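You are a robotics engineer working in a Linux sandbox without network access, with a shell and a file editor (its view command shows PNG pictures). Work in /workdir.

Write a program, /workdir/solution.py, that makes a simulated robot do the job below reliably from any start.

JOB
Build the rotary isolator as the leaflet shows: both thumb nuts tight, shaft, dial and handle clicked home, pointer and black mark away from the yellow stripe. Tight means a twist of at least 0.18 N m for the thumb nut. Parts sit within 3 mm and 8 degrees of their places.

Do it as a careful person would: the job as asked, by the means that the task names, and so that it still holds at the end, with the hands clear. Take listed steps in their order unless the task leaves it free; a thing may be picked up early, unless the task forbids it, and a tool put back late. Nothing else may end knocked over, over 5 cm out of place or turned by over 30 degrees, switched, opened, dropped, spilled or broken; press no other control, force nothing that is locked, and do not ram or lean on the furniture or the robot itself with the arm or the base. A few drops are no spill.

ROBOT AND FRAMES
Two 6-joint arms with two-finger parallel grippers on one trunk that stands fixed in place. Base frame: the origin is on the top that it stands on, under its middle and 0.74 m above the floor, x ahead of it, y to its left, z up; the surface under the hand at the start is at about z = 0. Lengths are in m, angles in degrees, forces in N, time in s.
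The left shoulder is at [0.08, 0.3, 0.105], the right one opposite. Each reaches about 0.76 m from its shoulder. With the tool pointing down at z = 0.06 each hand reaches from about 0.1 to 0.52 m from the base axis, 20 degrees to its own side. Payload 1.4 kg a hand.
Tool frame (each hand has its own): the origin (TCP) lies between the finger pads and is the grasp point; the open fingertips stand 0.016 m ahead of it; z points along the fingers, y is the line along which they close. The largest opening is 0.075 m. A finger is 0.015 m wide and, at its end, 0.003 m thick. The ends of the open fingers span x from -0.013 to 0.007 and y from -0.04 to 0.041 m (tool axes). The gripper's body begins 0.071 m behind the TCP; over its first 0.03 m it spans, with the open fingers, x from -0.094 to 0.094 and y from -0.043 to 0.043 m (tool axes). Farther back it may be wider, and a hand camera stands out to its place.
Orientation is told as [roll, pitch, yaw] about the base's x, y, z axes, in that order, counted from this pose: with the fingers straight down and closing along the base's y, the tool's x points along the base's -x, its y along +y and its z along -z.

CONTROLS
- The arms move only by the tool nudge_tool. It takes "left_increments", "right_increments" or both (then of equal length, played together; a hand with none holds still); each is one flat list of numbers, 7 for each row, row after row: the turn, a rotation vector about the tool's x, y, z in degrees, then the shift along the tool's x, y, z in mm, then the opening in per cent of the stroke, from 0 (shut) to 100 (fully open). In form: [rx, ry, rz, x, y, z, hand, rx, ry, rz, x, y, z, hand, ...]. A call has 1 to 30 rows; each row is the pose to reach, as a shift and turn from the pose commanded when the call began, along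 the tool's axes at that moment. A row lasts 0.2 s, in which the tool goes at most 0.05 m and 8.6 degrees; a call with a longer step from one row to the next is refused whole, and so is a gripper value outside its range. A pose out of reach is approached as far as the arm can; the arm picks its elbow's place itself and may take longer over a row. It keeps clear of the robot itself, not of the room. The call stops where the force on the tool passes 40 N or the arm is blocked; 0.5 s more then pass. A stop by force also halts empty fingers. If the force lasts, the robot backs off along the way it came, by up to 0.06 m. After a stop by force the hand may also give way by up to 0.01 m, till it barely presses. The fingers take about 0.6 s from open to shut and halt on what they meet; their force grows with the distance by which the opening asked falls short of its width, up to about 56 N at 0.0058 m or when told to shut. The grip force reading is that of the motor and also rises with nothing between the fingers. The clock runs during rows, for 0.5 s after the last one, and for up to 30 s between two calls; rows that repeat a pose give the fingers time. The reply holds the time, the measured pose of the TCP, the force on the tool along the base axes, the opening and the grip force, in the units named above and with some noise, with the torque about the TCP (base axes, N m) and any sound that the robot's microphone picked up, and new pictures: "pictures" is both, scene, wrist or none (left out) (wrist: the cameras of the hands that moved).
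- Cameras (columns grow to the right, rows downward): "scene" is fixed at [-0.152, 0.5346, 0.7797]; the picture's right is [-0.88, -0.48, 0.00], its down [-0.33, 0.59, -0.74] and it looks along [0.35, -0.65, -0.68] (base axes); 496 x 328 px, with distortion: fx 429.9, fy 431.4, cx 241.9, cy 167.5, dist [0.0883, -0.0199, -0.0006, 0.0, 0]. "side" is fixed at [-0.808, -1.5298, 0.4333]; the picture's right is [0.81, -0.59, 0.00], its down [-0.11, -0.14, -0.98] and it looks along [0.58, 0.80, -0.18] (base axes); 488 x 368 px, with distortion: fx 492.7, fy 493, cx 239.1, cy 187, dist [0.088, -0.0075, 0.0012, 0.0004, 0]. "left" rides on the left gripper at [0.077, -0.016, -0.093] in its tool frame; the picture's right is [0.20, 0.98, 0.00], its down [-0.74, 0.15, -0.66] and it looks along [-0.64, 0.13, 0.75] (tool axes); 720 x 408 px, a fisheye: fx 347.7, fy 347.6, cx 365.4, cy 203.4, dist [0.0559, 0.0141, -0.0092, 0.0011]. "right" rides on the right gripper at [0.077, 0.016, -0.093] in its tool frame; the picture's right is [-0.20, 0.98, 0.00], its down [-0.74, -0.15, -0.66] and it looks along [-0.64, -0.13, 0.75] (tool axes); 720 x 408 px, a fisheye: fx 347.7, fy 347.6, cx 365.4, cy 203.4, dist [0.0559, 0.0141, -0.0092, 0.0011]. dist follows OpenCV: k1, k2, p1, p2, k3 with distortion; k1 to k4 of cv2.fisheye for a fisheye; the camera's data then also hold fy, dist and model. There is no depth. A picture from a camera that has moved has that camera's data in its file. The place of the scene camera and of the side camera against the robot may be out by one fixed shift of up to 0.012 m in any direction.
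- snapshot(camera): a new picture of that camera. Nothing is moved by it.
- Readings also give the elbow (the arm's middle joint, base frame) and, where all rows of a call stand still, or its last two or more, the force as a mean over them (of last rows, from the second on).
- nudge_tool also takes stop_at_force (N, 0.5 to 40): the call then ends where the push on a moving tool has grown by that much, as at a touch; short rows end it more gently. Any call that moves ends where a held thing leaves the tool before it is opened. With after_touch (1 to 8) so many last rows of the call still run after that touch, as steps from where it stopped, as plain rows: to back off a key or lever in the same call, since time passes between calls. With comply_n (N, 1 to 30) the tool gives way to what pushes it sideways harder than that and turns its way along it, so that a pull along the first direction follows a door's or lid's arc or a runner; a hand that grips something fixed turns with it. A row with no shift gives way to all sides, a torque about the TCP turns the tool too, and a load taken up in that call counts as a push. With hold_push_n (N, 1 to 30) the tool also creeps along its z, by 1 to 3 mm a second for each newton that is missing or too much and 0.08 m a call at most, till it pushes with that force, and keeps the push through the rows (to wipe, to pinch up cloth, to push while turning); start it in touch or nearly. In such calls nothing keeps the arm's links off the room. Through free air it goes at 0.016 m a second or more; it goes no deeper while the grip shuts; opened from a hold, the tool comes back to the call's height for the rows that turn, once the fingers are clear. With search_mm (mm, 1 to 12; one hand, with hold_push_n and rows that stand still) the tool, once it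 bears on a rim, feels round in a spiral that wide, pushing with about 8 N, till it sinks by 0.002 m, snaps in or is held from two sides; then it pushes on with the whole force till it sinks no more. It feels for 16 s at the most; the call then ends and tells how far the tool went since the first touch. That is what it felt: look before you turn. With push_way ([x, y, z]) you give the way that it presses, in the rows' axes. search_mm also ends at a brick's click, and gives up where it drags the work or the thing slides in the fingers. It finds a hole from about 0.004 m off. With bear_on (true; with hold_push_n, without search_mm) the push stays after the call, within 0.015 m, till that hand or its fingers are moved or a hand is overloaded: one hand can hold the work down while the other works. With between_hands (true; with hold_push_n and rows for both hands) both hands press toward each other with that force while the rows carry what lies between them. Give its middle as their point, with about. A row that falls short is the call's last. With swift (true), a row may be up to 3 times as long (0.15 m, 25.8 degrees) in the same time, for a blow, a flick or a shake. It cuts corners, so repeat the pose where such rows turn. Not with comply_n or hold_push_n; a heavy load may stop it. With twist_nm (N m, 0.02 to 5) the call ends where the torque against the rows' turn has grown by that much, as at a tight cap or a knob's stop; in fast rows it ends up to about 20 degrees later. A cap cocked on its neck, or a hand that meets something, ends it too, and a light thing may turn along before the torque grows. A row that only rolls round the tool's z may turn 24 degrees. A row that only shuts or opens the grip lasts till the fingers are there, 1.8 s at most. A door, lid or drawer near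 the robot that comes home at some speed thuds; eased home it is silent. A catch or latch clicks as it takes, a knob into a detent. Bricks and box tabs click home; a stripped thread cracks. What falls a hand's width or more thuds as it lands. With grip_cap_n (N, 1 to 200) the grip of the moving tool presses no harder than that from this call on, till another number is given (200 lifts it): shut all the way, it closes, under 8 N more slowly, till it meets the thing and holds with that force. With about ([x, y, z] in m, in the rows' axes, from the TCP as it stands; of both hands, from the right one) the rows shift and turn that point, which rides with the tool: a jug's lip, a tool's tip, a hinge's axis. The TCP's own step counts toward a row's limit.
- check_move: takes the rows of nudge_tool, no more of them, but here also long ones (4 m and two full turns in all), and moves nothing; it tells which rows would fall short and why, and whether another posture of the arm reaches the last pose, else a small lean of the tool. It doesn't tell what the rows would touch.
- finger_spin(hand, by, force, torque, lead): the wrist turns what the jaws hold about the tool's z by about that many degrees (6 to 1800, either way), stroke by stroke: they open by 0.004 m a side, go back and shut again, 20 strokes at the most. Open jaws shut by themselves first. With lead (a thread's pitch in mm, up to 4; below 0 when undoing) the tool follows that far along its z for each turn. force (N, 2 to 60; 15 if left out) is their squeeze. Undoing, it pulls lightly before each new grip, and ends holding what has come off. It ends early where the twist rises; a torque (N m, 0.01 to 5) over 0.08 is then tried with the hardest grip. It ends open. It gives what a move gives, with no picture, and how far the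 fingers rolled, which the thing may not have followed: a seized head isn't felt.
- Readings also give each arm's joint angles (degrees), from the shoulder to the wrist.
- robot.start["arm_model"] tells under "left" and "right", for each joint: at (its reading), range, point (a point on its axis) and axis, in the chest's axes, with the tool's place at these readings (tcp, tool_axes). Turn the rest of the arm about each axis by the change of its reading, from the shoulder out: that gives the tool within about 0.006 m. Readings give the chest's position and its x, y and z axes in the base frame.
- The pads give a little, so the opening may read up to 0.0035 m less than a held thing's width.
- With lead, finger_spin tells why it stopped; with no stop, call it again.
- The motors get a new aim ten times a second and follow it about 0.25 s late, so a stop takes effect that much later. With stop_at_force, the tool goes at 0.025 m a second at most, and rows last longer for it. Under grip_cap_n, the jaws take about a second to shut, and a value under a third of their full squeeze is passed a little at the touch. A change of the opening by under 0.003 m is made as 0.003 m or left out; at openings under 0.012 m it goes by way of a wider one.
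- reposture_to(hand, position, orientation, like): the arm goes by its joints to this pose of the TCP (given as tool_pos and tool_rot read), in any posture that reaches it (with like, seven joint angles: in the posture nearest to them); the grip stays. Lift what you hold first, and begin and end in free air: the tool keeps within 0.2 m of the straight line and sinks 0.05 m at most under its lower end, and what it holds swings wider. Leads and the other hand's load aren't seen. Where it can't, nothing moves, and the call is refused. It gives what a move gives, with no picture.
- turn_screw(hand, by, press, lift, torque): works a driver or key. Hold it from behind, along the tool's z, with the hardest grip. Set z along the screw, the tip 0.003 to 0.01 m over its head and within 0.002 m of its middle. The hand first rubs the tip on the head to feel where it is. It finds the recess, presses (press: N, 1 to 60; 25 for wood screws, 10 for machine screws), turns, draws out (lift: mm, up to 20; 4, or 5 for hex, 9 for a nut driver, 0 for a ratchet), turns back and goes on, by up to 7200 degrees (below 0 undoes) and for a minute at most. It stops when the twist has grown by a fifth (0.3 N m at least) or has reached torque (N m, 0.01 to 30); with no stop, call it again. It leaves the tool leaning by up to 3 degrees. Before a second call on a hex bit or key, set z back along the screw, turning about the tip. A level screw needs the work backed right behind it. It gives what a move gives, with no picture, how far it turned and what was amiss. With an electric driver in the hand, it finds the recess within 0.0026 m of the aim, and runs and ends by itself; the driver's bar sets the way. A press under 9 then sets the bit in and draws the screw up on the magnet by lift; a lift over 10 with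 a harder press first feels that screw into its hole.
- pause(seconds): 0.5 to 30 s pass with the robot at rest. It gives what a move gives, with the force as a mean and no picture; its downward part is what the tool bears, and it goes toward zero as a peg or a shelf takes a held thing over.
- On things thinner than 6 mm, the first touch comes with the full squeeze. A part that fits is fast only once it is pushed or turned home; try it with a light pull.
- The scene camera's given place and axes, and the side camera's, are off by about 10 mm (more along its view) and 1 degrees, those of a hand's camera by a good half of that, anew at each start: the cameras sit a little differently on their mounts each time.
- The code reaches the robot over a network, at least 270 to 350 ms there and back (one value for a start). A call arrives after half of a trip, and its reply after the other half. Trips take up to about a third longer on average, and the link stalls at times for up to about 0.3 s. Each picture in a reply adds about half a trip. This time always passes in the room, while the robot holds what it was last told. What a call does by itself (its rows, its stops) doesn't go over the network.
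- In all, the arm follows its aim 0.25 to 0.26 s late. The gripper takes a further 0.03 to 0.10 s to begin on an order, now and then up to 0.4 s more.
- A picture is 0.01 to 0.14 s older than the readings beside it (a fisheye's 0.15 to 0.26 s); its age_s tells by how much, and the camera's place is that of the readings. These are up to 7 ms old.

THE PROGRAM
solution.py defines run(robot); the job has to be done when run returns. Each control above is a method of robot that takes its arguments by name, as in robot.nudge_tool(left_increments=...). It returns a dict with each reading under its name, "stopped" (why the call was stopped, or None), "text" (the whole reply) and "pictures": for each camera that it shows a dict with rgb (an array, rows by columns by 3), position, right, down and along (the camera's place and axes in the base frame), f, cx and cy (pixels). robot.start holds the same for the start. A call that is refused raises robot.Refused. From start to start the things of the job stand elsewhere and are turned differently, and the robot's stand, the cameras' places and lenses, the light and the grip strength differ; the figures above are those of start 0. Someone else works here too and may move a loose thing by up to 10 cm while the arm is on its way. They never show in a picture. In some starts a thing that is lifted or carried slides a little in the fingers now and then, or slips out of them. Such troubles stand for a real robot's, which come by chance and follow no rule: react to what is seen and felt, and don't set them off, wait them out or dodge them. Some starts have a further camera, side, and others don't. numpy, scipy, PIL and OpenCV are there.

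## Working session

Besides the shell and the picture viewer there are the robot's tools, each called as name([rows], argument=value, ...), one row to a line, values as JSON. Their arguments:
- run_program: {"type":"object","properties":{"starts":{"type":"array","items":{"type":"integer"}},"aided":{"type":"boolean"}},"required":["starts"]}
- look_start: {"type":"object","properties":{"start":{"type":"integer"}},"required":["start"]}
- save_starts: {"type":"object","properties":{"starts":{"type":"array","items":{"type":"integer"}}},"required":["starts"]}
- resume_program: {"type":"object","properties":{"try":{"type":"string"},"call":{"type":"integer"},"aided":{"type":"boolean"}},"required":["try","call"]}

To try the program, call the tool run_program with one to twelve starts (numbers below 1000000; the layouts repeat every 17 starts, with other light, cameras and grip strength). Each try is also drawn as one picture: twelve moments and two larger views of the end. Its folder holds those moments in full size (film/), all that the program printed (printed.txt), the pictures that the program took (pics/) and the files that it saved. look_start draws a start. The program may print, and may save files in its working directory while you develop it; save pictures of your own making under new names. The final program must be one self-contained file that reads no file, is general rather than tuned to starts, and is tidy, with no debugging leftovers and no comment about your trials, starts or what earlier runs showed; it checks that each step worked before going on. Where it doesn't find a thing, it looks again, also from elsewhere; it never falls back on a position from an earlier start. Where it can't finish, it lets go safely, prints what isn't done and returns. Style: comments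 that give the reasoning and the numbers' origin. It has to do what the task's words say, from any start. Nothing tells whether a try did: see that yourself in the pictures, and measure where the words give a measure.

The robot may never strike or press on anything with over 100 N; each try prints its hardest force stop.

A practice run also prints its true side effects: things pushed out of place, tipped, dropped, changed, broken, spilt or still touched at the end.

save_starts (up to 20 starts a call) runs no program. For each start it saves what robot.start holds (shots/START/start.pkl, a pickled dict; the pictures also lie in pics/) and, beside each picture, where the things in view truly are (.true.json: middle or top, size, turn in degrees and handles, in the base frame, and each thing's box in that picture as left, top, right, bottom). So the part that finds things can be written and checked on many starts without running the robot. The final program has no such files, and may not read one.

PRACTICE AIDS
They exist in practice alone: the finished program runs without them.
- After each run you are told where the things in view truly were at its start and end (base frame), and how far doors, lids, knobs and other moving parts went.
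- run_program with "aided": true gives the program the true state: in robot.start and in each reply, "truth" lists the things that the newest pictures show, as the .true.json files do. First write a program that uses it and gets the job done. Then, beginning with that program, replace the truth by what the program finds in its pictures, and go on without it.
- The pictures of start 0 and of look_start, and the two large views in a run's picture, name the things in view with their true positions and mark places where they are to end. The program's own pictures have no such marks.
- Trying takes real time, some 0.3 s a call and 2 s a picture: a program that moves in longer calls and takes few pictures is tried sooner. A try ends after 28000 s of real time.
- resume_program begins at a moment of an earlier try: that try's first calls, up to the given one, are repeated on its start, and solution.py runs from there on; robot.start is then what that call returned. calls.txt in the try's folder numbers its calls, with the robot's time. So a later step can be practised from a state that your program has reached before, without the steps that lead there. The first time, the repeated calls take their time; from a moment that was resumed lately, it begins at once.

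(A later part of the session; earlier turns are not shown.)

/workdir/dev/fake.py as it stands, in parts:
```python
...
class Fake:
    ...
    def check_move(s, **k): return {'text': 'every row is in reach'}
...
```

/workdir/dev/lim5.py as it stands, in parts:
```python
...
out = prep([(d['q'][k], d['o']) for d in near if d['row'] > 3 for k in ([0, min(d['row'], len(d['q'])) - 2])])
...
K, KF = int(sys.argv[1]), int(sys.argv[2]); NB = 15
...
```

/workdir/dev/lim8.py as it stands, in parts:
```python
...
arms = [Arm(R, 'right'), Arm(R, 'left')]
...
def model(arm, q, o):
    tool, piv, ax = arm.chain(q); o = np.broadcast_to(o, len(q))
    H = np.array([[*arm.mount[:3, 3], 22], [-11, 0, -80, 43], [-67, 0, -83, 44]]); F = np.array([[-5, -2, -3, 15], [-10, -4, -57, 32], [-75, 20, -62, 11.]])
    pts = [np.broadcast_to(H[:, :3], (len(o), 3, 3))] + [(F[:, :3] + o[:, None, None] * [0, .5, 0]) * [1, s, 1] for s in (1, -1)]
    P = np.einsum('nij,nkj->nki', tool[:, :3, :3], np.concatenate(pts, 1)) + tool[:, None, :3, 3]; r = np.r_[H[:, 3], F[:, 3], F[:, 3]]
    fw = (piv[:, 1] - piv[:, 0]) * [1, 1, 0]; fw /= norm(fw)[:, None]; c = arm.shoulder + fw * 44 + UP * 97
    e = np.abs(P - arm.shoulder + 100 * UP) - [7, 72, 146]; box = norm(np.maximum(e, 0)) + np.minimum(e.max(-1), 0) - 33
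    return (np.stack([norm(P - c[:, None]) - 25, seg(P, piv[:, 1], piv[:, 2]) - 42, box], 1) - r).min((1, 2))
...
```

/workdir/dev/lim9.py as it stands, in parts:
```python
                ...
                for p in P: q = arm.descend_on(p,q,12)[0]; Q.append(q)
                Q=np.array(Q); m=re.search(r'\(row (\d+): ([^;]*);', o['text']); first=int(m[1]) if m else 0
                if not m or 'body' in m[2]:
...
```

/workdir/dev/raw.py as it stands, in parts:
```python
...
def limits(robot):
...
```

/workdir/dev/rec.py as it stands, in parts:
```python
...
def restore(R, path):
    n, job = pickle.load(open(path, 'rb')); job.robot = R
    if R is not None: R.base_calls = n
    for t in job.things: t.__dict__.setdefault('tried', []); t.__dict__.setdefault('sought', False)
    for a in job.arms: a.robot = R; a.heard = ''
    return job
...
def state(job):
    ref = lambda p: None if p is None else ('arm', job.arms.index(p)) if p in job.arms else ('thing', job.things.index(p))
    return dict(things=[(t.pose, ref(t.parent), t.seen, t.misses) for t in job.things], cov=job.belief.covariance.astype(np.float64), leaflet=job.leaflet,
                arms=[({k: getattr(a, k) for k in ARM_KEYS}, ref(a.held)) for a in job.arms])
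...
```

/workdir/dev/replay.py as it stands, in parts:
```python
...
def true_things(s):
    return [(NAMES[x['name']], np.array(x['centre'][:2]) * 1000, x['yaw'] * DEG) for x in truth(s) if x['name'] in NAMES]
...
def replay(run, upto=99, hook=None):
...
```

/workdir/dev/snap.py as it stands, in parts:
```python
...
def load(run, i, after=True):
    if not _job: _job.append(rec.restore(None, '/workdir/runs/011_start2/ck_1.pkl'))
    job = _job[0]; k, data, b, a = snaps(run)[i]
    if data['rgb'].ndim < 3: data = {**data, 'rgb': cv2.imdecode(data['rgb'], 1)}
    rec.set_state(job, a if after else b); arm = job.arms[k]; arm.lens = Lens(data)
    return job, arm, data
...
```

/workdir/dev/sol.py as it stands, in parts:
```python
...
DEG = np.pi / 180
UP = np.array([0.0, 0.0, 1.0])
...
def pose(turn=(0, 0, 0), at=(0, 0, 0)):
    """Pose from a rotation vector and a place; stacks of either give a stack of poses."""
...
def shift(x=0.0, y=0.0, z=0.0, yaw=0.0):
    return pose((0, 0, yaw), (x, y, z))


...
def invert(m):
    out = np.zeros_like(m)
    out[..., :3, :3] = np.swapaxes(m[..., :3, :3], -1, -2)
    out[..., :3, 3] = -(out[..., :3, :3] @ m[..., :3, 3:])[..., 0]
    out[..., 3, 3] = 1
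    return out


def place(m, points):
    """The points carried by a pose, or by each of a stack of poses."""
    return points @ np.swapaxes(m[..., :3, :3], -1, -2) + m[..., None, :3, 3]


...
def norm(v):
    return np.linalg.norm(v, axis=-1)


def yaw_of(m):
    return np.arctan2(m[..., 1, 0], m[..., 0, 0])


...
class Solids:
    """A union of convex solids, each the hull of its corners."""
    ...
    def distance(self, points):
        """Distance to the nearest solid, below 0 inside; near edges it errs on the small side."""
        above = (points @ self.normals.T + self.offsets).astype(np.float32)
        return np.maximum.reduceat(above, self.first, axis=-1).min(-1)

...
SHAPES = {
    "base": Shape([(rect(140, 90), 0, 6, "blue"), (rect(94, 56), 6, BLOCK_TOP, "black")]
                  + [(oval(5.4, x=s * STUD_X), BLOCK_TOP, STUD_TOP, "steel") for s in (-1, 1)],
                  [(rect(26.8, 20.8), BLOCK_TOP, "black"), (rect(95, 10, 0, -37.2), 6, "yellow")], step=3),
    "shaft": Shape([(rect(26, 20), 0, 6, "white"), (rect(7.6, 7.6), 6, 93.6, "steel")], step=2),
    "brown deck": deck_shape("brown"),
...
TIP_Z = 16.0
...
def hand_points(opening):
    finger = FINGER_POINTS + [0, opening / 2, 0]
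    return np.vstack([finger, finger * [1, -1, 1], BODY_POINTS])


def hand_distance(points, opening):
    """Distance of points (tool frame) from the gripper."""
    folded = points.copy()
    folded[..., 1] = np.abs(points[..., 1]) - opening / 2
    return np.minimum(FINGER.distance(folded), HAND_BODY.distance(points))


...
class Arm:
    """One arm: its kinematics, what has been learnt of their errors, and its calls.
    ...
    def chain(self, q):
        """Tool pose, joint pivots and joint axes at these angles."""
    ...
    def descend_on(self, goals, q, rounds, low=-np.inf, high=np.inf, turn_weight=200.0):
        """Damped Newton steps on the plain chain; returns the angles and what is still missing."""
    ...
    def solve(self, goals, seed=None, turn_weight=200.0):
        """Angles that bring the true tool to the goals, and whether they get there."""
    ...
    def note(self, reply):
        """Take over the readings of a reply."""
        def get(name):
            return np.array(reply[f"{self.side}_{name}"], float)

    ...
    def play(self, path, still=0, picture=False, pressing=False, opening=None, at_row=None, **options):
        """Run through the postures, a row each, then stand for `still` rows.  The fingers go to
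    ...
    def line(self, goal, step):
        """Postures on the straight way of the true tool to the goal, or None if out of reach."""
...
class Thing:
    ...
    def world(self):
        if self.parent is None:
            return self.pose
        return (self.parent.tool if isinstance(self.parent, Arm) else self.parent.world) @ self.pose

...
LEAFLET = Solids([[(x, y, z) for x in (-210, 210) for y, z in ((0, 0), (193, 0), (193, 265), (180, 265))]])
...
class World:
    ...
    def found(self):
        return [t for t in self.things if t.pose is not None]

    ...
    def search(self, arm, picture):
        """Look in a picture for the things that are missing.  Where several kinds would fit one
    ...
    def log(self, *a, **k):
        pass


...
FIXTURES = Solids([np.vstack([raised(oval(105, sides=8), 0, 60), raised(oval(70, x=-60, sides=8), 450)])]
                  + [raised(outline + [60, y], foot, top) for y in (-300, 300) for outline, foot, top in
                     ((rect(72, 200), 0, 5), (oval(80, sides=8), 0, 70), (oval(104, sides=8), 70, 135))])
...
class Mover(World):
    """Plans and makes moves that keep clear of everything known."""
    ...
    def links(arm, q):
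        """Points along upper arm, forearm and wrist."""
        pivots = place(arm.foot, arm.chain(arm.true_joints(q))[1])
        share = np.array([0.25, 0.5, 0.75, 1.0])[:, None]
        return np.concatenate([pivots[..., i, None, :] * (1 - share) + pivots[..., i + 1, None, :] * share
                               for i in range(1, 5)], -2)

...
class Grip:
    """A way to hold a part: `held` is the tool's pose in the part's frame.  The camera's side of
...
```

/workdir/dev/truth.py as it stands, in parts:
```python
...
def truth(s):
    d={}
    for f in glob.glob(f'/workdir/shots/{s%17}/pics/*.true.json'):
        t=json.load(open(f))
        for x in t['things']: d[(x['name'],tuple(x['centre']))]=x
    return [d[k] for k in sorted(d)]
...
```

```bash
cd /workdir/dev; python - <<'E'
s=open('lim5.py').read(); print(s[:s.index('K, KF =')])
E
cat >> raw.py <<'E'
def pole(robot):
    import lim8
    arm = Arm(robot, 'right'); out = []
    rng = np.random.default_rng(int(time.time() * 1000) % 100000); t0 = time.time()
    P0 = Solids([FIXTURES.corner_sets[0]])
    while len(out) < 750 and time.time() - t0 < 420:
        o = [10, 45, 72][len(out) // 250]
        if abs(arm.opening - o) > 4: arm.play(arm.q[None], still=5, opening=o)
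        z = rng.uniform(15, 70) if rng.random() < .6 else rng.uniform(70, 260); lean = rng.uniform(-35, 45) * DEG
        if rng.random() < 0.6:
            b = rng.uniform(-115, 0) * DEG; P = np.outer(np.arange(260, 30, -2.5), [np.cos(b), np.sin(b), 0]) + z * UP
            rad = P[-30] - arm.shoulder; head = np.arctan2(rad[1], rad[0]) + rng.uniform(-1, 1) * rng.choice([30, 110]) * DEG
            q, ok = arm.solve(pose(at=P) @ shift(yaw=head) @ pose((np.pi, 0, 0)) @ pose((0, -lean, 0)))
            d = P0.distance(place(arm.chain(q)[0], np.vstack([hand_points(o), arm.mount[:3, 3]]))).min(1); mode = 'hand'
        else:
            q, ok = arm.solve(shift(*(arm.shoulder[:2] + [rng.uniform(200, 600), 0]), z, rng.uniform(-100, 100) * DEG) @ pose((np.pi, 0, 0)) @ pose((0, -lean, 0)))
            if not ok: continue
            q = np.tile(q, (140, 1)); q[:, 0] = np.linspace(40, 110, 140) * DEG; ok = np.ones(140, bool); mode = 'sweep'
            d = np.minimum(P0.distance(place(arm.chain(q)[0], np.vstack([hand_points(o), arm.mount[:3, 3]]))).min(1), P0.distance(Mover.links(arm, q)).min(1) - 40)
        inside = np.flatnonzero(ok & (d < 42))
        if not len(inside): continue
        i = max(inside[0] - 1, 0); q, ok = q[i:i + 28], ok[i:i + 28]; ok = ok & (lim8.model(arm, q, o) > 8)
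        n = len(ok) if ok.all() else ok.argmin()
        if n < 10: continue
        q = q[:n]; via = [np.r_[np.clip(q[0, 0], -50 * DEG, 30 * DEG), arm.home[1:5], q[0, 5]], np.r_[q[0, 0] - 15 * DEG, q[0, 1:]]]
        rows = arm.rows(arm.chain(np.vstack(via + [q]))[0]); rows[:, 6] = o / 0.75
        try: text = robot.check_move(right_increments=rows.round(3).ravel().tolist())['text']
        except robot.Refused as e: text = 'REFUSED ' + str(e)
        out.append((mode, arm.opening, q, text))
    pickle.dump((robot.start, out), open('limits.pkl', 'wb')); print(len(out))
E
echo '{"raw":"pole"}' > cfg.json
```

```text
from lim import *
from scipy.optimize import least_squares
import sys
arm = D[0]['arm']
near = [d for d in D if d['mode'] != 'pole' and d['row'] >= 0 and terms(arm, d['q'][min(d['row'], len(d['q']) - 1)], d['o'])[0] > 90]
def prep(items):
    q = np.array([x[0] for x in items]); o = np.array([x[1] for x in items], float); tool, piv, ax = arm.chain(q); return tool, piv, ax, o
bd = prep([((d['q'][d['row']] + d['q'][d['row'] - 1]) / 2, d['o']) for d in near if 1 <= d['row'] < 99 and 'body' in d['why']])
ins = prep([(d['q'][0], d['o']) for d in near if d['row'] == 0 and 'body' in d['why']])
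out = prep([(d['q'][k], d['o']) for d in near if d['row'] > 3 for k in ([0, min(d['row'], len(d['q'])) - 2])])
def seg(p, a, b):
    u = (b - a)[:, None]; p = p - a[:, None]; return norm(p - u * np.clip((p * u).sum(-1, keepdims=True) / ((u * u).sum(-1, keepdims=True) + 1e-9), 0, 1))
```

run_program(starts=[32])

```text
start 32: the program ran to its end; ended at 275 s after 596 calls; force stops 0; side effects: none; picture: runs/032_start32/film.png
truly, at the start (base frame, m): contact deck middle [0.46, 0.237, 0.008], turned -14.0 degrees; contact bridge middle [0.199, -0.142, 0.005], turned 37.0 degrees; switch cam middle [0.421, -0.126, 0.006], turned 31.0 degrees; contact deck middle [0.377, 0.386, 0.008], turned 159.0 degrees; contact bridge middle [0.301, -0.388, 0.005], turned 131.0 degrees; switch cam middle [0.251, 0.085, 0.006], turned 123.0 degrees; contact deck middle [0.152, -0.056, 0.008], turned -85.0 degrees; contact bridge middle [0.127, -0.358, 0.005], turned 66.0 degrees; switch cam middle [0.111, -0.175, 0.006], turned -113.0 degrees; end plate middle [0.145, 0.161, 0.007], turned 90.0 degrees; square shaft middle [0.374, -0.016, 0.047], turned -86.0 degrees; thumb nut middle [0.246, -0.228, 0.007], turned 165.0 degrees; thumb nut middle [0.265, -0.171, 0.007], turned -143.0 degrees; dial plate middle [0.358, -0.255, 0.012], turned 10.0 degrees; switch handle middle [0.211, -0.379, 0.015], turned 40.0 degrees; leaflet middle [0.562, -0.101, 0.133], turned -91.0 degrees
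truly, at the end (base frame, m): contact deck middle [0.46, 0.237, 0.008], turned -14.0 degrees; contact bridge middle [0.199, -0.142, 0.005], turned 37.0 degrees; switch cam middle [0.421, -0.126, 0.006], turned 31.0 degrees; contact deck middle [0.377, 0.386, 0.008], turned 159.0 degrees; contact bridge middle [0.301, -0.388, 0.005], turned 131.0 degrees; switch cam middle [0.251, 0.085, 0.006], turned 123.0 degrees; contact deck middle [0.152, -0.056, 0.008], turned -85.0 degrees; contact bridge middle [0.127, -0.358, 0.005], turned 66.0 degrees; switch cam middle [0.111, -0.175, 0.006], turned -113.0 degrees; end plate middle [0.145, 0.161, 0.007], turned 90.0 degrees; square shaft middle [0.374, -0.016, 0.047], turned -86.0 degrees; thumb nut middle [0.246, -0.228, 0.007], turned 165.0 degrees; thumb nut middle [0.265, -0.171, 0.007], turned -143.0 degrees; dial plate middle [0.358, -0.255, 0.012], turned 10.0 degrees; switch handle middle [0.211, -0.379, 0.015], turned 40.0 degrees; leaflet middle [0.562, -0.101, 0.133], turned -91.0 degrees
593
```

```bash
cd /workdir/dev; cat > lim10.py <<'E'
import pickle, re, lim8
from sol import *
from scipy.optimize import least_squares
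start, raw = pickle.load(open('/workdir/runs/032_start32/limits.pkl','rb'))
class R: pass
R.start=start; arm=Arm(R,'right'); seg=lim8.seg
bd=[];out=[];import collections; C=collections.Counter()
for mode,o,q,text in raw:
    m=re.search(r'\(row (\d+): ([^;]*);',text)
    if not m: C['ok' if 'every' in text else text[:30]]+=1; out+= [(q[-1],o,mode)] if 'every' in text else []; continue
    k=int(m[1])-3; C[m[2], k>0]+=1
    if k>0 and 'body' in m[2]: bd.append(((q[k]+q[k-1])/2,o,mode)); out.append((q[0],o,mode))
print(C)
def spheres(q,o):
    tool,piv,ax=arm.chain(q)
    H = np.array([[*arm.mount[:3, 3], 22], [-11, 0, -80, 43], [-67, 0, -83, 44]]); F = np.array([[-5, -2, -3, 15], [-10, -4, -57, 32], [-75, 20, -62, 11.]])
    pts = [np.broadcast_to(H[:, :3], (len(o), 3, 3))] + [(F[:, :3] + o[:, None, None] * [0, .5, 0]) * [1, s, 1] for s in (1, -1)]
    P = np.einsum('nij,nkj->nki', tool[:, :3, :3], np.concatenate(pts, 1)) + tool[:, None, :3, 3]; r = np.r_[H[:, 3], F[:, 3], F[:, 3]]
    s=np.array([.25,.5,.75,1])[:,None]
    L=np.concatenate([piv[:,i,None]*(1-s)+piv[:,i+1,None]*s for i in range(1,5)],1)
    return P,r,L
def prep(D): return spheres(np.array([d[0] for d in D]),np.array([d[1] for d in D]))
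B,O=prep(bd),prep(out)
def gaps(x,D):
    P,r,L=D; A=np.concatenate([P,L],1); rr=np.r_[r,np.repeat(x[6:10],4)]; n=len(A)
    rod=seg(A,np.tile([x[0],0,0],(n,1)),np.tile([x[1],0,450],(n,1)))-x[2]
    foot=norm(A-[x[3],0,x[4]])-x[5]
    return np.stack([rod,foot],1)-rr
x0=np.array([0,-60,40,0,30,60,45,45,45,45.])
def res(x): return np.r_[gaps(x,B).min((1,2)),np.minimum(gaps(x,O).min((1,2)),0),0.02*(x-x0)]
r=least_squares(res,x0,loss='soft_l1'); x=r.x; print(x.round(1),r.cost)
g=gaps(x,B); e=g.min((1,2)); md=np.array([d[2] for d in bd])
for m in ('hand','sweep'): print(m,(md==m).sum(),np.percentile(e[md==m],[1,5,25,50,75,95,99]).round(1))
print(np.bincount(g.reshape(len(g),-1).argmin(1),minlength=g[0].size).reshape(g[0].shape))
print('out',np.percentile(gaps(x,O).min((1,2)),[0,1,5]))
A=np.concatenate([B[0],B[2]],1); i=g.min(1).argmin(1); z=A[np.arange(len(A)),i]
for lo,hi in ((0,30),(30,60),(60,90),(90,120),(120,160),(160,220),(220,300),(300,500)):
    k=(z[:,2]>lo)&(z[:,2]<hi)
    if k.any(): print(lo,hi,k.sum(),np.percentile(e[k],[5,50,95]).round(1))
E
python lim10.py
```

```text
Counter({'ok': 390, ("the arm would meet the robot's body", True): 136, ("the arm would meet the robot's body", False): 27, ('joint 6 at its end (1 is at the shoulder)', False): 21, ('the arm would meet the other arm', False): 15, ('joint 4 at its end (1 is at the shoulder)', False): 3, ('the arm would meet the other arm', True): 1})
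[  33.3 -118.    12.6    5.8   39.4   46.7   45.    69.8   60.9   45. ] 794.9329314682361
hand 98 [-14.1  -9.6  -1.3   0.2   2.3   7.   11.7]
sweep 38 [-7.4 -4.2 -0.2  5.4 17.4 47.3 53.4]
[[ 0  0  7  0  0  1  1  0  0  0  0  0  0  5  5  1  1  0  0  1 54  0  0  0  0]
 [ 2  0  7 20  4  4 16  4  3  0  0  0  0  0  0  0  0  0  0  0  0  0  0  0  0]]
out [-15.81  -7.68  -0.69]
0 30 5 [-3.2 -0.3  0.2]
30 60 26 [-3.   1.4  7. ]
60 90 20 [-2.5  0.2  7.1]
90 120 12 [-6.7  9.5 16.6]
120 160 9 [-11.2  -1.8  10.7]
160 220 31 [-12.3   0.4   4.8]
220 300 28 [-2.6  1.5 49.3]
300 500 5 [-1.6  0.4  1.8]
```

```bash
cd /workdir/dev; cat > lim11.py <<'E'
src=open('lim10.py').read(); exec(src[:src.index('def gaps')])
TB,TO=[arm.chain(np.array([d[0] for d in D])) for D in (bd,out)]
def gaps(x,D,T):
    P,r,L=D; tool,piv,ax=T
    M=place(tool,np.array([[x[10],0,x[11]],[x[12],0,x[13]]]))
    A=np.concatenate([P,M,L[:,4:12]],1); rr=np.r_[r,x[8],x[9],np.repeat(x[6:8],4)]; n=len(A)
    rod=seg(A,np.tile([x[0],0,0],(n,1)),np.tile([x[1],0,450],(n,1)))-x[2]
    e=np.stack([norm(A[...,:2]-[x[3],0])-x[5],A[...,2]-x[4]],-1); foot=norm(np.maximum(e,0))+np.minimum(e.max(-1),0)-x[14]
    return np.stack([rod,foot],1)-rr
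x00=np.array([0,0,30,0,40,35,45,45,45,25.,-43,-150,40,-120,15]); rng=np.random.default_rng(0); best=None
def res(x,x0): return np.r_[gaps(x,B,TB).min((1,2)),np.minimum(gaps(x,O,TO).min((1,2)),0),0.03*(x-x00)]
for t in range(25):
    x0=x00+rng.normal(0,10,len(x00)); x0[1]-=rng.uniform(0,80); r=least_squares(res,x0,loss='soft_l1',args=(x0,),max_nfev=40)
    if best is None or r.cost<best.cost: best=r
x=best.x; print(x.round(1),best.cost)
g=gaps(x,B,TB); e=g.min((1,2)); md=np.array([d[2] for d in bd])
for m in ('hand','sweep'): print(m,(md==m).sum(),np.percentile(e[md==m],[1,5,25,50,75,95,99]).round(1))
print(np.bincount(g.reshape(len(g),-1).argmin(1),minlength=g[0].size).reshape(g[0].shape))
print('out',np.percentile(gaps(x,O,TO).min((1,2)),[0,1,5]))
for i in np.argsort(-np.abs(e))[:14]: print(md[i], e[i].round(), (bd[i][0]/DEG).round(), TB[0][i,:3,3].round(), TB[1][i,3].round(), TB[1][i,4].round(), round(bd[i][1]), np.unravel_index(g[i].argmin(),g[i].shape)[1])
E
python lim11.py
```

```text
Counter({'ok': 390, ("the arm would meet the robot's body", True): 136, ("the arm would meet the robot's body", False): 27, ('joint 6 at its end (1 is at the shoulder)', False): 21, ('the arm would meet the other arm', False): 15, ('joint 4 at its end (1 is at the shoulder)', False): 3, ('the arm would meet the other arm', True): 1})
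[  32.4 -116.9   12.7    4.5   29.9  -26.9   69.5   60.7   45.    25.   -43.  -150.    40.  -120.    74.6] 799.5044436203833
hand 98 [-14.1 -10.1  -1.1   0.1   2.4   7.2  11.2]
sweep 38 [-7.8 -5.1 -0.5  6.1 15.  47.4 53.5]
[[ 0  0  4  0  0  1  0  0  0  0  0  5  5  1  1  0  0  1 54]
 [ 2  0 10 21  3  4 18  3  3  0  0  0  0  0  0  0  0  0  0]]
out [-15.83  -6.48  -0.57]
sweep 55.0 [ 86.  47.  61.  75. 109.  97.] [108. 158.  22.] [ 96. 163. 268.] [ 99. 200. 192.] 72 11
sweep 51.0 [87. 41. 71. 69. 99. 99.] [ 67. 145.  22.] [ 83. 143. 268.] [ 85. 181. 193.] 45 12
sweep 47.0 [88. 43. 70. 70. 78. 76.] [  2. 130.  29.] [ 79. 150. 256.] [ 81. 185. 180.] 45 12
sweep 41.0 [ 89.  48.  52.  84. 107. 106.] [ 79. 161.  47.] [ 72. 170. 293.] [ 72. 203. 216.] 45 11
sweep 29.0 [ 91.  47.  62.  81. 115. 115.] [ 85. 138.  17.] [ 51. 165. 258.] [ 51. 190. 178.] 45 11
sweep 29.0 [  91.   39.   76.   63.   95. -112.] [106. 160.  25.] [ 52. 134. 261.] [ 51. 176. 188.] 45 12
sweep 27.0 [  92.   40.   69.   72.   85. -110.] [ 71. 151.  37.] [ 44. 142. 280.] [ 42. 179. 205.] 45 12
sweep 25.0 [ 92.  50.  52.  79.  97. -80.] [109. 163.  51.] [ 47. 174. 285.] [ 46. 212. 210.] 45 11
sweep 23.0 [ 93.  47.  51.  82.  89. -79.] [ 74. 160.  67.] [ 35. 165. 308.] [ 33. 205. 234.] 45 11
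hand -16.0 [ 97.  -0. 132.  55. 105. -66.] [118. -95.  29.] [ 31. -61. 249.] [ 27. -31. 171.] 45 18
sweep 15.0 [ 87.  17. 103.  62.  96. -71.] [137.  13.  50.] [ 80.  39. 285.] [ 83.  76. 210.] 45 5
sweep 15.0 [  89.   24.   93.   64.   80. -100.] [82. 74. 40.] [ 69.  74. 286.] [ 70. 112. 211.] 45 5
hand -14.0 [117.  -0. 130.  51.  92. -66.] [  1. -79.  21.] [-51. -80. 259.] [-68. -46. 184.] 9 18
sweep 13.0 [  94.   39.   79.   54.  106. -116.] [114. 186.  26.] [ 33. 131. 244.] [ 30. 180. 176.] 9 12
```

```bash
cd /workdir; python -c "
import cv2
a=cv2.imread('start0/pics/000_scene.png'); b=cv2.imread('start0/pics/000_side.png')
import numpy as np
a=cv2.resize(a,(744,492)); b=cv2.resize(b,(652,492)); cv2.imwrite('v/a.png',np.hstack([a,b]))"
```

```text
(no output)
```

View /workdir/v/a.png

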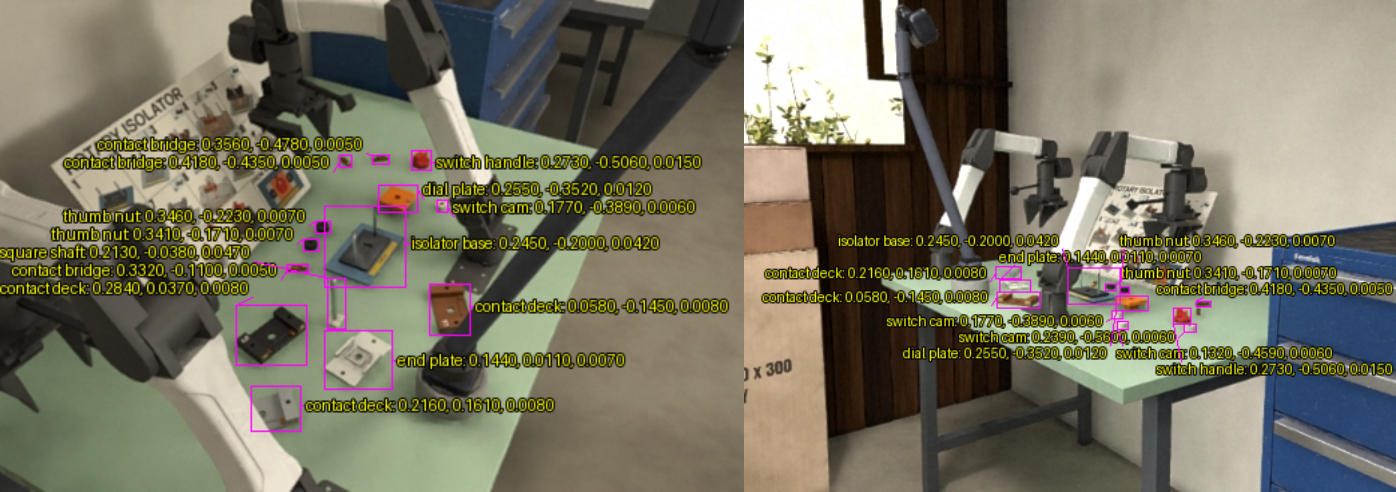

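```bash
cd /workdir/dev; cat > lim11.py <<'E'
src=open('lim10.py').read(); exec(src[:src.index('def prep')])
bd=[d for d in bd if arm.chain(d[0])[0][1,3]<100]
def prep(D): return spheres(np.array([d[0] for d in D]),np.array([d[1] for d in D]))
B,O=prep(bd),prep(out)
def gaps(x,D):
    P,r,L=D
    A=np.concatenate([P,L[:,4:12]],1); rr=np.r_[r,np.full(8,x[6])]; n=len(A)
    rod=seg(A,np.tile([x[0],0,0],(n,1)),np.tile([x[1],0,450],(n,1)))-x[2]
    foot=seg(A,np.tile([x[3],0,0],(n,1)),np.tile([x[3],0,x[4]],(n,1)))-x[5]
    return np.stack([rod,foot],1)-rr
x00=np.array([10,-110,25,0,30,48,48.]); rng=np.random.default_rng(0); best=None
def res(x): 
    e=gaps(x,B).min((1,2)); return np.r_[e*np.where(e>0,2,1),np.minimum(gaps(x,O).min((1,2)),0),0.1*(x-x00)]
for t in range(15):
    x0=x00+rng.normal(0,6,len(x00)); r=least_squares(res,x0,loss='soft_l1',max_nfev=40)
    if best is None or r.cost<best.cost: best=r
x=best.x; print(x.round(1),best.cost)
g=gaps(x,B); e=g.min((1,2)); md=np.array([d[2] for d in bd])
for m in ('hand','sweep'): print(m,(md==m).sum(),np.percentile(e[md==m],[1,5,25,50,75,95,99]).round(1))
print(np.bincount(g.reshape(len(g),-1).argmin(1),minlength=g[0].size).reshape(g[0].shape))
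print('out',np.percentile(gaps(x,O).min((1,2)),[0,1,5]))
E
python lim11.py
```

```text
Counter({'ok': 390, ("the arm would meet the robot's body", True): 136, ("the arm would meet the robot's body", False): 27, ('joint 6 at its end (1 is at the shoulder)', False): 21, ('the arm would meet the other arm', False): 15, ('joint 4 at its end (1 is at the shoulder)', False): 3, ('the arm would meet the other arm', True): 1})
[  32.6 -122.8   22.3    6.6   35.    49.2   53.1] 643.4109979075064
hand 98 [-16.2 -11.7  -2.9  -0.7   0.9   4.    5.5]
sweep 27 [-15.  -11.3  -4.5   0.2   3.2  11.2  13. ]
[[ 0  0 13  0  0  2  1  0  1  0  0  0  1  0  0  0 55]
 [ 2  0  3 23  1  3 14  3  3  0  0  0  0  0  0  0  0]]
out [-15.35  -8.28  -1.95]
```

```bash
cd /workdir/dev; time python lim8.py | cut -c1-150
```

```text
1 brown deck [  -6. -199.] 61 now 17
2 cam [ 106. -200.] -140 now 18 | 12 (0, -35, 0, 0) o=36 | 12 (0, -35, 15, 0) o=36
2 cam [ 145. -350.] -179 now 17 | 20 (285, -35, 0, 0) o=29 | 38 (15, -35, -25, 0) o=36
3 bridge [ 138. -369.] -13 now 23 | 11 (225, -25, 0, 0) o=42 | 34 (195, -35, -25, 0) o=28
4 bridge [ 121. -393.] -1 now 21 | 13 (195, -35, 0, 0) o=28 | 21 (150, -35, -25, 0) o=36
8 cam [ 142. -214.] 173 now 40 | 36 (0, -35, 0, 0) o=36 | 39 (15, -35, 15, 0) o=36
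10 brown deck [ 42. 156.] 161 now 26
10 handle [ 130. -375.] 80 now 14 | 10 (135, -35, 0, 0) o=48 | 28 (90, -35, -25, 0) o=48
10 nut [ 144. -229.] -54 now 34 | 32 (225, -35, 0, 0) o=35 | 40 (240, -35, 25, 0) o=36
11 bridge [  73. -171.] -80 now 32 | 21 (345, -35, 0, 0) o=28 | 21 (345, -35, 15, 0) o=28
13 bridge [ 134. -344.] -58 now 11 | 10 (165, -35, 0, 0) o=28 | 25 (255, -35, -25, 0) o=47
13 end plate [ 135. -179.] -75 now 46
14 cam [ 111. -432.] -8 now 33 | 31 (105, -35, 0, 0) o=29 | 37 (135, -35, -25, 0) o=33
15 bridge [ 127. -358.] 66 now 7 | 1 (150, -25, 0, 0) o=36 | 21 (120, -35, -25, 0) o=46
15 cam [ 111. -175.] -113 now 34 | 33 (345, -35, 0, 0) o=36 | 33 (345, -35, 15, 0) o=36
real	0m5.881s
user	0m5.963s
sys	0m0.112s
```

```bash
cd /workdir/dev; cat > lim12.py <<'E'
from lim8 import *
def cand(kind):
    shape=SHAPES[kind]
    if kind=='bridge': base=[(x,h,8.9,3.2,8.9) for x in (-13,0,13) for h in (0,180)]; askews=range(-60,61,15)
    elif kind=='handle': base=[(0,h,12,15,29) for h in (90,270)]; askews=range(-45,46,15)
    else: return []
    out=[]
    for (x,h,w,low,high),ask,lean,roll in itertools.product(base,askews,(-45,-35,-25,-12,0,20,40),(-25,-15,0,15,25)):
        g=Grip(x,h,lean,w,low,high,0,ask); mid=(low+high)/2
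        T=shift(x,0,mid,(h+ask)*DEG)@pose((roll*DEG,0,0))@invert(shift(x,0,mid,(h+ask)*DEG))@g.tool
        for o in np.arange(w+7,76,4):
            z=place(T,hand_points(o))[:,2].min(); T2=shift(z=max(0,1.8-z))@T
            if hand_distance(place(invert(T2),shape.hull_points),o).min()>3: break
        else: continue
        tips=place(T2,np.array([[xx,s*w/2,TIP_Z] for s in (1,-1) for xx in (-7,5.5)]))[:,2].reshape(2,2).min(1)
        if tips.max()<high-1.8: out.append((T2,o,(x,h,ask,lean,roll)))
    return out
for s in range(17):
    for kinds, p, yaw in replay.true_things(s):
        arm = arms[int(p[1] > 0)]; kind = kinds[0]; d = p - arm.shoulder[:2]
        if np.hypot(max(abs(d[0]) - 36, 0), max(abs(d[1]) - 100, 0)) > 50: continue
        C=cand(kind)
        if not C: continue
        T=shift(*p,yaw=yaw)@np.array([c[0] for c in C]); O=np.array([c[1] for c in C]); q, ok = arm.solve(T); q2, ok2 = arm.solve(T @ shift(z=-25))
        g = np.where(ok & ok2, np.minimum(model(arm, q, O), model(arm, q2, O)), -99); R=np.array([c[2][4] for c in C])
        print(s,kind,p,*[f'| roll{r}: {np.where(abs(R)==r,g,-99).max():.0f} {C[np.where(abs(R)==r,g,-99).argmax()][1:]}' for r in (0,15,25)])
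print(arm.low/DEG, arm.high/DEG)
E
python lim12.py | sed 's/np.float64//g'
```

```text
3 bridge [ 138. -369.] | roll0: 21 ((39.89999999999999), (13, 180, -45, -35, 0)) | roll15: 29 ((19.9), (13, 180, 15, -35, -15)) | roll25: -99 ((59.89999999999998), (-13, 0, -60, -35, 0))
4 bridge [ 121. -393.] | roll0: 22 ((31.89999999999999), (13, 180, 30, -35, 0)) | roll15: 32 ((19.9), (13, 180, 0, -35, -15)) | roll25: -99 ((59.89999999999998), (-13, 0, -60, -35, 0))
10 handle [ 130. -375.] | roll0: 10 (np.int64(43), (0, 90, -45, -45, 0)) | roll15: 24 (np.int64(35), (0, 90, 15, -45, -15)) | roll25: 28 (np.int64(55), (0, 90, 0, -35, -25))
11 bridge [  73. -171.] | roll0: 32 ((19.9), (-13, 0, -15, -35, 0)) | roll15: 33 ((19.9), (-13, 0, -15, -35, 15)) | roll25: -99 ((59.89999999999998), (-13, 0, -60, -35, 0))
13 bridge [ 134. -344.] | roll0: 17 ((19.9), (13, 180, -15, -35, 0)) | roll15: 28 ((19.9), (13, 180, 0, -35, 15)) | roll25: -99 ((59.89999999999998), (-13, 0, -60, -35, 0))
15 bridge [ 127. -358.] | roll0: 3 ((43.899999999999984), (-13, 180, -30, -35, 0)) | roll15: 18 ((19.9), (13, 180, -15, -35, -15)) | roll25: -99 ((59.89999999999998), (-13, 0, -60, -35, 0))
[-146.5  -86.5    3.5  -86.5    3.5 -116.5] [171.5 116.5 173.5  86.5 176.5 116.5]
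```

```bash
cd /workdir/dev; cat > /tmp/a.py <<'E'
import sys; sys.path.insert(0,'/workdir/dev')
import pickle, rec, json, glob, replay
from sol import *
run='028_start46'; L = pickle.load(open(f'/workdir/runs/{run}/log.pkl','rb')); job = rec.restore(None, f'/workdir/runs/{run}/ck_1.pkl'); arm=job.arms[1]
arm.note(L[56][2]); rows=np.array(L[58][1]['left_increments']).reshape(-1,7); P=arm.read@pose(rows[:,:3]*DEG,rows[:,3:6]); q=arm.q
for k,p in enumerate(P):
    q=arm.descend_on(p,q,12)[0]
    if k%2==0: print(k,(q/DEG).round(0),p[:3,3].round(), LEAFLET.distance(place(invert(job.leaflet),job.links(arm,q))).round().astype(int)[4:])
import inspect; print(inspect.getsource(replay.true_things))
f=glob.glob('/workdir/shots/12/**/*.true.json',recursive=True); 
for g in f:
    d=json.load(open(g)); print([t for t in (d if isinstance(d,list) else d.get('things',[])) if 'leaf' in str(t)][:1])
E
python /tmp/a.py
```

```text
0 [-15. -19. 111.  76.  81.  92.] [301. 292. 183.] [298 268 238 208 202 196 189 183 186 188 191 194]
2 [ -9. -18. 111.  78.  75.  85.] [289. 250. 183.] [297 261 225 189 182 175 168 161 164 168 171 174]
4 [ -3. -17. 111.  79.  70.  79.] [271. 213. 185.] [294 253 212 171 163 156 148 141 144 148 152 156]
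6 [  3. -16. 112.  81.  65.  72.] [248. 180. 189.] [291 245 199 153 145 137 130 122 126 131 136 140]
8 [ 10. -15. 112.  83.  60.  65.] [222. 153. 194.] [287 236 186 140 128 120 113 105 110 116 121 127]
10 [ 16. -14. 112.  84.  54.  58.] [195. 130. 201.] [283 228 174 150 136 122 108  93  98 103 109 116]
12 [ 22. -13. 112.  86.  49.  51.] [166. 113. 208.] [278 221 181 162 149 135 122 108 113 118 123 128]
14 [ 25. -13. 113.  87.  46.  48.] [151. 106. 213.] [275 217 185 169 156 143 129 116 121 126 131 136]
16 [ 31.  -3. 116.  86.  46.  45.] [134.  94. 176.] [233 188 170 151 139 127 115 102 108 114 120 125]
18 [ 38.   6. 119.  85.  46.  43.] [109.  89. 140.] [199 180 160 140 129 117 106  94 100 106 113 119]
20 [ 38.   6. 119.  85.  46.  43.] [109.  89. 140.] [199 180 160 140 129 117 106  94 100 106 113 119]
def true_things(s):
    return [(NAMES[x['name']], np.array(x['centre'][:2]) * 1000, x['yaw'] * DEG) for x in truth(s) if x['name'] in NAMES]

[]
[]
[]
[]
```

```bash
cd /workdir/dev; cat truth.py; cat > t26.py <<'E'
import pickle, rec, json, glob, replay, sys
from sol import *
from truth import truth
for run in sorted(glob.glob('/workdir/runs/'+sys.argv[1]+'_*')):
    s=int(run.split('start')[1])%17; job = rec.restore(None, f'{run}/ck_e.pkl')
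    A,B=[],[]
    for kinds,p,yaw in replay.true_things(s):
        c=[t for t in job.found() if t.kind in kinds]
        if c: t=min(c,key=lambda t:norm(t.world[:2,3]-p)); A.append(t.world[:2,3]); B.append(p)
    A,B=np.array(A),np.array(B); a,b=A-A.mean(0),B-B.mean(0); th=np.arctan2((a[:,0]*b[:,1]-a[:,1]*b[:,0]).sum(),(a*b).sum())
    M=shift(*B.mean(0),yaw=th)@shift(*-A.mean(0)); res=norm(place(M,np.c_[A,0*A[:,0]])[:,:2]-B)
    lf=[x for x in truth(s) if x['name']=='leaflet']
    l=lf[0]; T=shift(*np.array(l['centre'][:2])*1000,yaw=l['yaw']*DEG); E=invert(T)@M@job.leaflet
    print(run[-2:],s,'yaw',round(th/DEG,1),'at shoulders',*[(place(M,x.shoulder[None])[0]-x.shoulder)[:2].round() for x in job.arms],'res',res.max().round(1),'| leaflet',E[:2,3].round(),round(yaw_of(E)/DEG), l.get('size'))
E
python t26.py 028
```

```text
import json,glob,numpy as np
def truth(s):
    d={}
    for f in glob.glob(f'/workdir/shots/{s%17}/pics/*.true.json'):
        t=json.load(open(f))
        for x in t['things']: d[(x['name'],tuple(x['centre']))]=x
    return [d[k] for k in sorted(d)]
if __name__=='__main__':
  for s in range(17):
    T=truth(s)
    print(s,len(T),' '.join(f"{x['name'].split()[-1][:3]}({x['centre'][0]*1000:.0f},{x['centre'][1]*1000:.0f})" for x in T if s<3 or 'deck' in x['name'] or 'end' in x['name'] or 'base' in x['name'] or 'shaft' in x['name']))
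  print({x['name']:(x['size'],x['foot_top_z']) for x in truth(0)})Traceback (most recent call last):
  File "/workdir/dev/t26.py", line 13, in <module>
    l=lf[0]; T=shift(*np.array(l['centre'][:2])*1000,yaw=l['yaw']*DEG); E=invert(T)@M@job.leaflet
      ~~^^^
IndexError: list index out of range
```

```bash
cd /workdir/dev; python -c "
from truth import *
for s in range(17): print(s, [(x['name'],x['centre'],x['yaw'],x.get('size')) for x in truth(s) if 'leaf' in x['name']])
"; sed -i "s/^    l=lf\[0\]; T=/    l=lf[0] if lf else dict(centre=[0,0],yaw=0); T=/" t26.py; python t26.py 028
```

```text
0 []
1 []
2 []
3 []
4 [('leaflet', [0.578, -0.18, 0.133], -90.0, [0.42, 0.193, 0.265])]
5 []
6 [('leaflet', [0.567, -0.254, 0.133], -86.0, [0.42, 0.193, 0.265])]
7 [('leaflet', [0.585, -0.227, 0.133], -99.0, [0.42, 0.193, 0.265])]
8 []
9 []
10 [('leaflet', [0.532, -0.154, 0.133], -93.0, [0.42, 0.193, 0.265])]
11 [('leaflet', [0.561, -0.16, 0.133], -90.0, [0.42, 0.193, 0.265])]
12 []
13 []
14 []
15 [('leaflet', [0.562, -0.101, 0.133], -91.0, [0.42, 0.193, 0.265])]
16 [('leaflet', [0.58, -0.213, 0.133], -89.0, [0.42, 0.193, 0.265])]
30 13 yaw 0.4 at shoulders [ 9. -5.] [ 6. -5.] res 1.6 | leaflet [ 499. -222.] -80 None
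31 14 yaw 0.8 at shoulders [8. 3.] [-0.  2.] res 3.7 | leaflet [ 502. -152.] -81 None
32 15 yaw 0.6 at shoulders [ 0. -5.] [-6. -5.] res 3.0 | leaflet [  2. -92.] 0 [0.42, 0.193, 0.265]
33 16 yaw 1.0 at shoulders [-1. -1.] [-11.  -1.] res 2.3 | leaflet [  6. -93.] -2 [0.42, 0.193, 0.265]
34 0 yaw 6.9 at shoulders [  6. -10.] [-66. -14.] res 5.8 | leaflet [ 433. -113.] -87 None
35 1 yaw 0.6 at shoulders [-2.  1.] [-8.  1.] res 4.9 | leaflet [628.  52.] 145 None
36 2 yaw -4.2 at shoulders [  2. -15.] [ 45. -17.] res 3.2 | leaflet [481. -73.] -86 None
37 3 yaw 1.9 at shoulders [1. 9.] [-19.   9.] res 2.5 | leaflet [ 488. -197.] -84 None
38 4 yaw -0.8 at shoulders [ 3. -1.] [12. -1.] res 2.0 | leaflet [  6. -95.] -1 [0.42, 0.193, 0.265]
39 5 yaw -0.1 at shoulders [3. 8.] [4. 8.] res 3.7 | leaflet [ 506. -153.] -98 None
40 6 yaw -0.8 at shoulders [31. 12.] [39. 12.] res 57.4 | leaflet [ 13. -95.] -1 [0.42, 0.193, 0.265]
46 12 yaw -1.1 at shoulders [ -0. -10.] [ 11. -10.] res 2.5 | leaflet [435. -45.] -45 None
```

```bash
cd /workdir/dev; cat >> raw.py <<'E'
def snaps(robot):
    for c in ('scene', 'side', 'left', 'right'):
        try: r = robot.snapshot(camera=c); cv2.imwrite(f'my_{c}.png', r['pictures'][c]['rgb'][..., ::-1])
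        except Exception as e: print(c, str(e)[:80])
E
echo '{"raw":"snaps"}' > cfg.json; sed -n 55,60p /workdir/runs/028_start46/calls.txt | cut -c1-120
```

```text
55 159.8 s nudge_tool
56 162.8 s nudge_tool
57 163.4 s check_move
58 168.4 s nudge_tool
59 169.1 s check_move
60 169.5 s check_move
```

resume_program(try="028_start46", call=58)

```text
start 46: the program ran to its end; ended at 171 s after 4 calls; force stops 0; side effects: none; picture: runs/033_start46/film.png
truly, at the start (base frame, m): contact deck middle [0.07, -0.095, 0.008], turned 14.0 degrees; contact bridge middle [0.197, -0.093, 0.005], turned -117.0 degrees; switch cam middle [0.295, -0.298, 0.006], turned 155.0 degrees; contact deck middle [0.138, 0.1, 0.008], turned -61.0 degrees; contact bridge middle [0.37, -0.497, 0.005], turned -109.0 degrees; switch cam middle [0.301, -0.059, 0.006], turned 126.0 degrees; contact deck middle [0.002, 0.137, 0.008], turned -129.0 degrees; contact bridge middle [0.225, -0.366, 0.005], turned -58.0 degrees; switch cam middle [0.181, -0.323, 0.006], turned 164.0 degrees; end plate middle [0.412, -0.103, 0.007], turned 125.0 degrees; square shaft middle [0.176, -0.184, 0.047], turned -24.0 degrees; thumb nut middle [0.603, -0.295, 0.007], turned -59.0 degrees; thumb nut middle [0.379, -0.325, 0.007], turned -25.0 degrees; dial plate middle [0.444, -0.243, 0.012], turned -31.0 degrees; switch handle middle [0.586, -0.434, 0.015], turned 13.0 degrees; isolator base middle [0.315, -0.18, 0.042], turned -45.0 degrees
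truly, at the end (base frame, m): contact deck middle [0.07, -0.095, 0.008], turned 14.0 degrees; contact bridge middle [0.197, -0.093, 0.005], turned -117.0 degrees; switch cam middle [0.295, -0.298, 0.006], turned 155.0 degrees; contact deck middle [0.138, 0.1, 0.008], turned -61.0 degrees; contact bridge middle [0.37, -0.497, 0.005], turned -109.0 degrees; switch cam middle [0.301, -0.059, 0.006], turned 126.0 degrees; contact deck middle [0.002, 0.137, 0.008], turned -129.0 degrees; contact bridge middle [0.225, -0.366, 0.005], turned -58.0 degrees; switch cam middle [0.181, -0.323, 0.006], turned 164.0 degrees; end plate middle [0.412, -0.104, 0.007], turned 127.0 degrees; square shaft middle [0.315, -0.18, 0.057], turned -45.0 degrees; thumb nut middle [0.603, -0.295, 0.007], turned -59.0 degrees; thumb nut middle [0.379, -0.325, 0.007], turned -25.0 degrees; dial plate middle [0.444, -0.243, 0.012], turned -31.0 degrees; switch handle middle [0.586, -0.434, 0.015], turned 13.0 degrees; isolator base middle [0.315, -0.18, 0.042], turned -45.0 degrees
```

```bash
cd /workdir; python -c "
import cv2,os
import numpy as np
d='runs/033_start46/'; print(os.listdir(d))
a=cv2.imread(d+'my_scene.png'); b=cv2.imread(d+'my_left.png')[::-1,::-1]
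a=cv2.resize(a,None,fx=816/a.shape[0]*0.7,fy=816/a.shape[0]*0.7,interpolation=cv2.INTER_CUBIC); b=cv2.resize(b,(int(720*a.shape[0]/408*0.6),int(a.shape[0]*0.6))); b=np.pad(b,((0,a.shape[0]-b.shape[0]),(0,0),(0,0))); cv2.imwrite('v/a.png',np.hstack([a,b]))"
```

```text
['my_left.png', 'film', 'calls.txt', 'solution.py', 'my_right.png', 'my_scene.png', 'printed.txt', 'my_side.png', 'pics', 'film.png']
```

View /workdir/v/a.png

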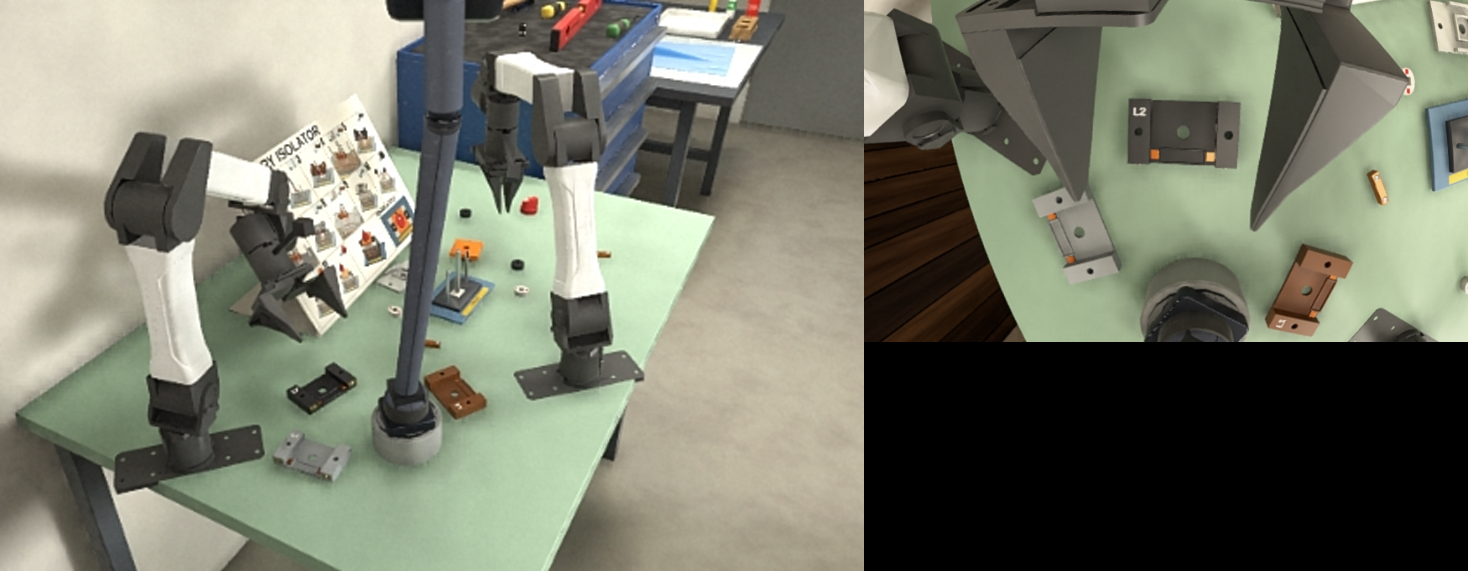

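```bash
cd /workdir/dev; cat > /tmp/a.py <<'E'
import sys; sys.path.insert(0,'/workdir/dev')
import pickle, rec, json, glob, replay
from sol import *
run='028_start46'; L = pickle.load(open(f'/workdir/runs/{run}/log.pkl','rb')); job = rec.restore(None, f'/workdir/runs/{run}/ck_1.pkl'); arm=job.arms[1]
arm.note(L[58][2]); out=[]
for name in ('scene','side'):
    c=L[0][2]['pictures'][name]; im=cv2.imread(f'/workdir/runs/033_start46/my_{name}.png'); s=3; im=cv2.resize(im,None,fx=s,fy=s,interpolation=cv2.INTER_CUBIC)
    Rm=np.array([c['right'],c['down'],c['along']]); K=np.array([[c['f'],0,c['cx']],[0,c['fy'],c['cy']],[0,0,1.]])
    def pr(P): return ((cv2.projectPoints((np.asarray(P,float)/1000-c['position'])@Rm.T,np.zeros(3),np.zeros(3),K,np.array(c['dist'],float))[0][:,0]+.5)*s).astype(int)
    C=pr(place(shift(0,-12)@job.leaflet,LEAFLET.corners))
    for i,j in ((0,1),(1,2),(2,3),(3,0),(4,5),(5,6),(6,7),(7,4),(0,4),(3,7),(1,5)): cv2.line(im,tuple(map(int,C[i])),tuple(map(int,C[j])),(0,0,255),1)
    for p in pr(job.links(arm,arm.q)): cv2.circle(im,tuple(map(int,p)),3,(0,255,255),-1)
    for p in pr(place(arm.tool,hand_points(75))): cv2.circle(im,tuple(map(int,p)),1,(255,0,255),-1)
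    m=pr([[300,150,180]])[0]; x0=int(np.clip(m[0]-370,0,im.shape[1]-740)); y0=int(np.clip(m[1]-320,0,im.shape[0]-640)); out.append(im[y0:y0+640,x0:x0+740])
cv2.imwrite('/workdir/v/a.png',np.hstack(out))
E
python /tmp/a.py
```

```text
(no output)
```

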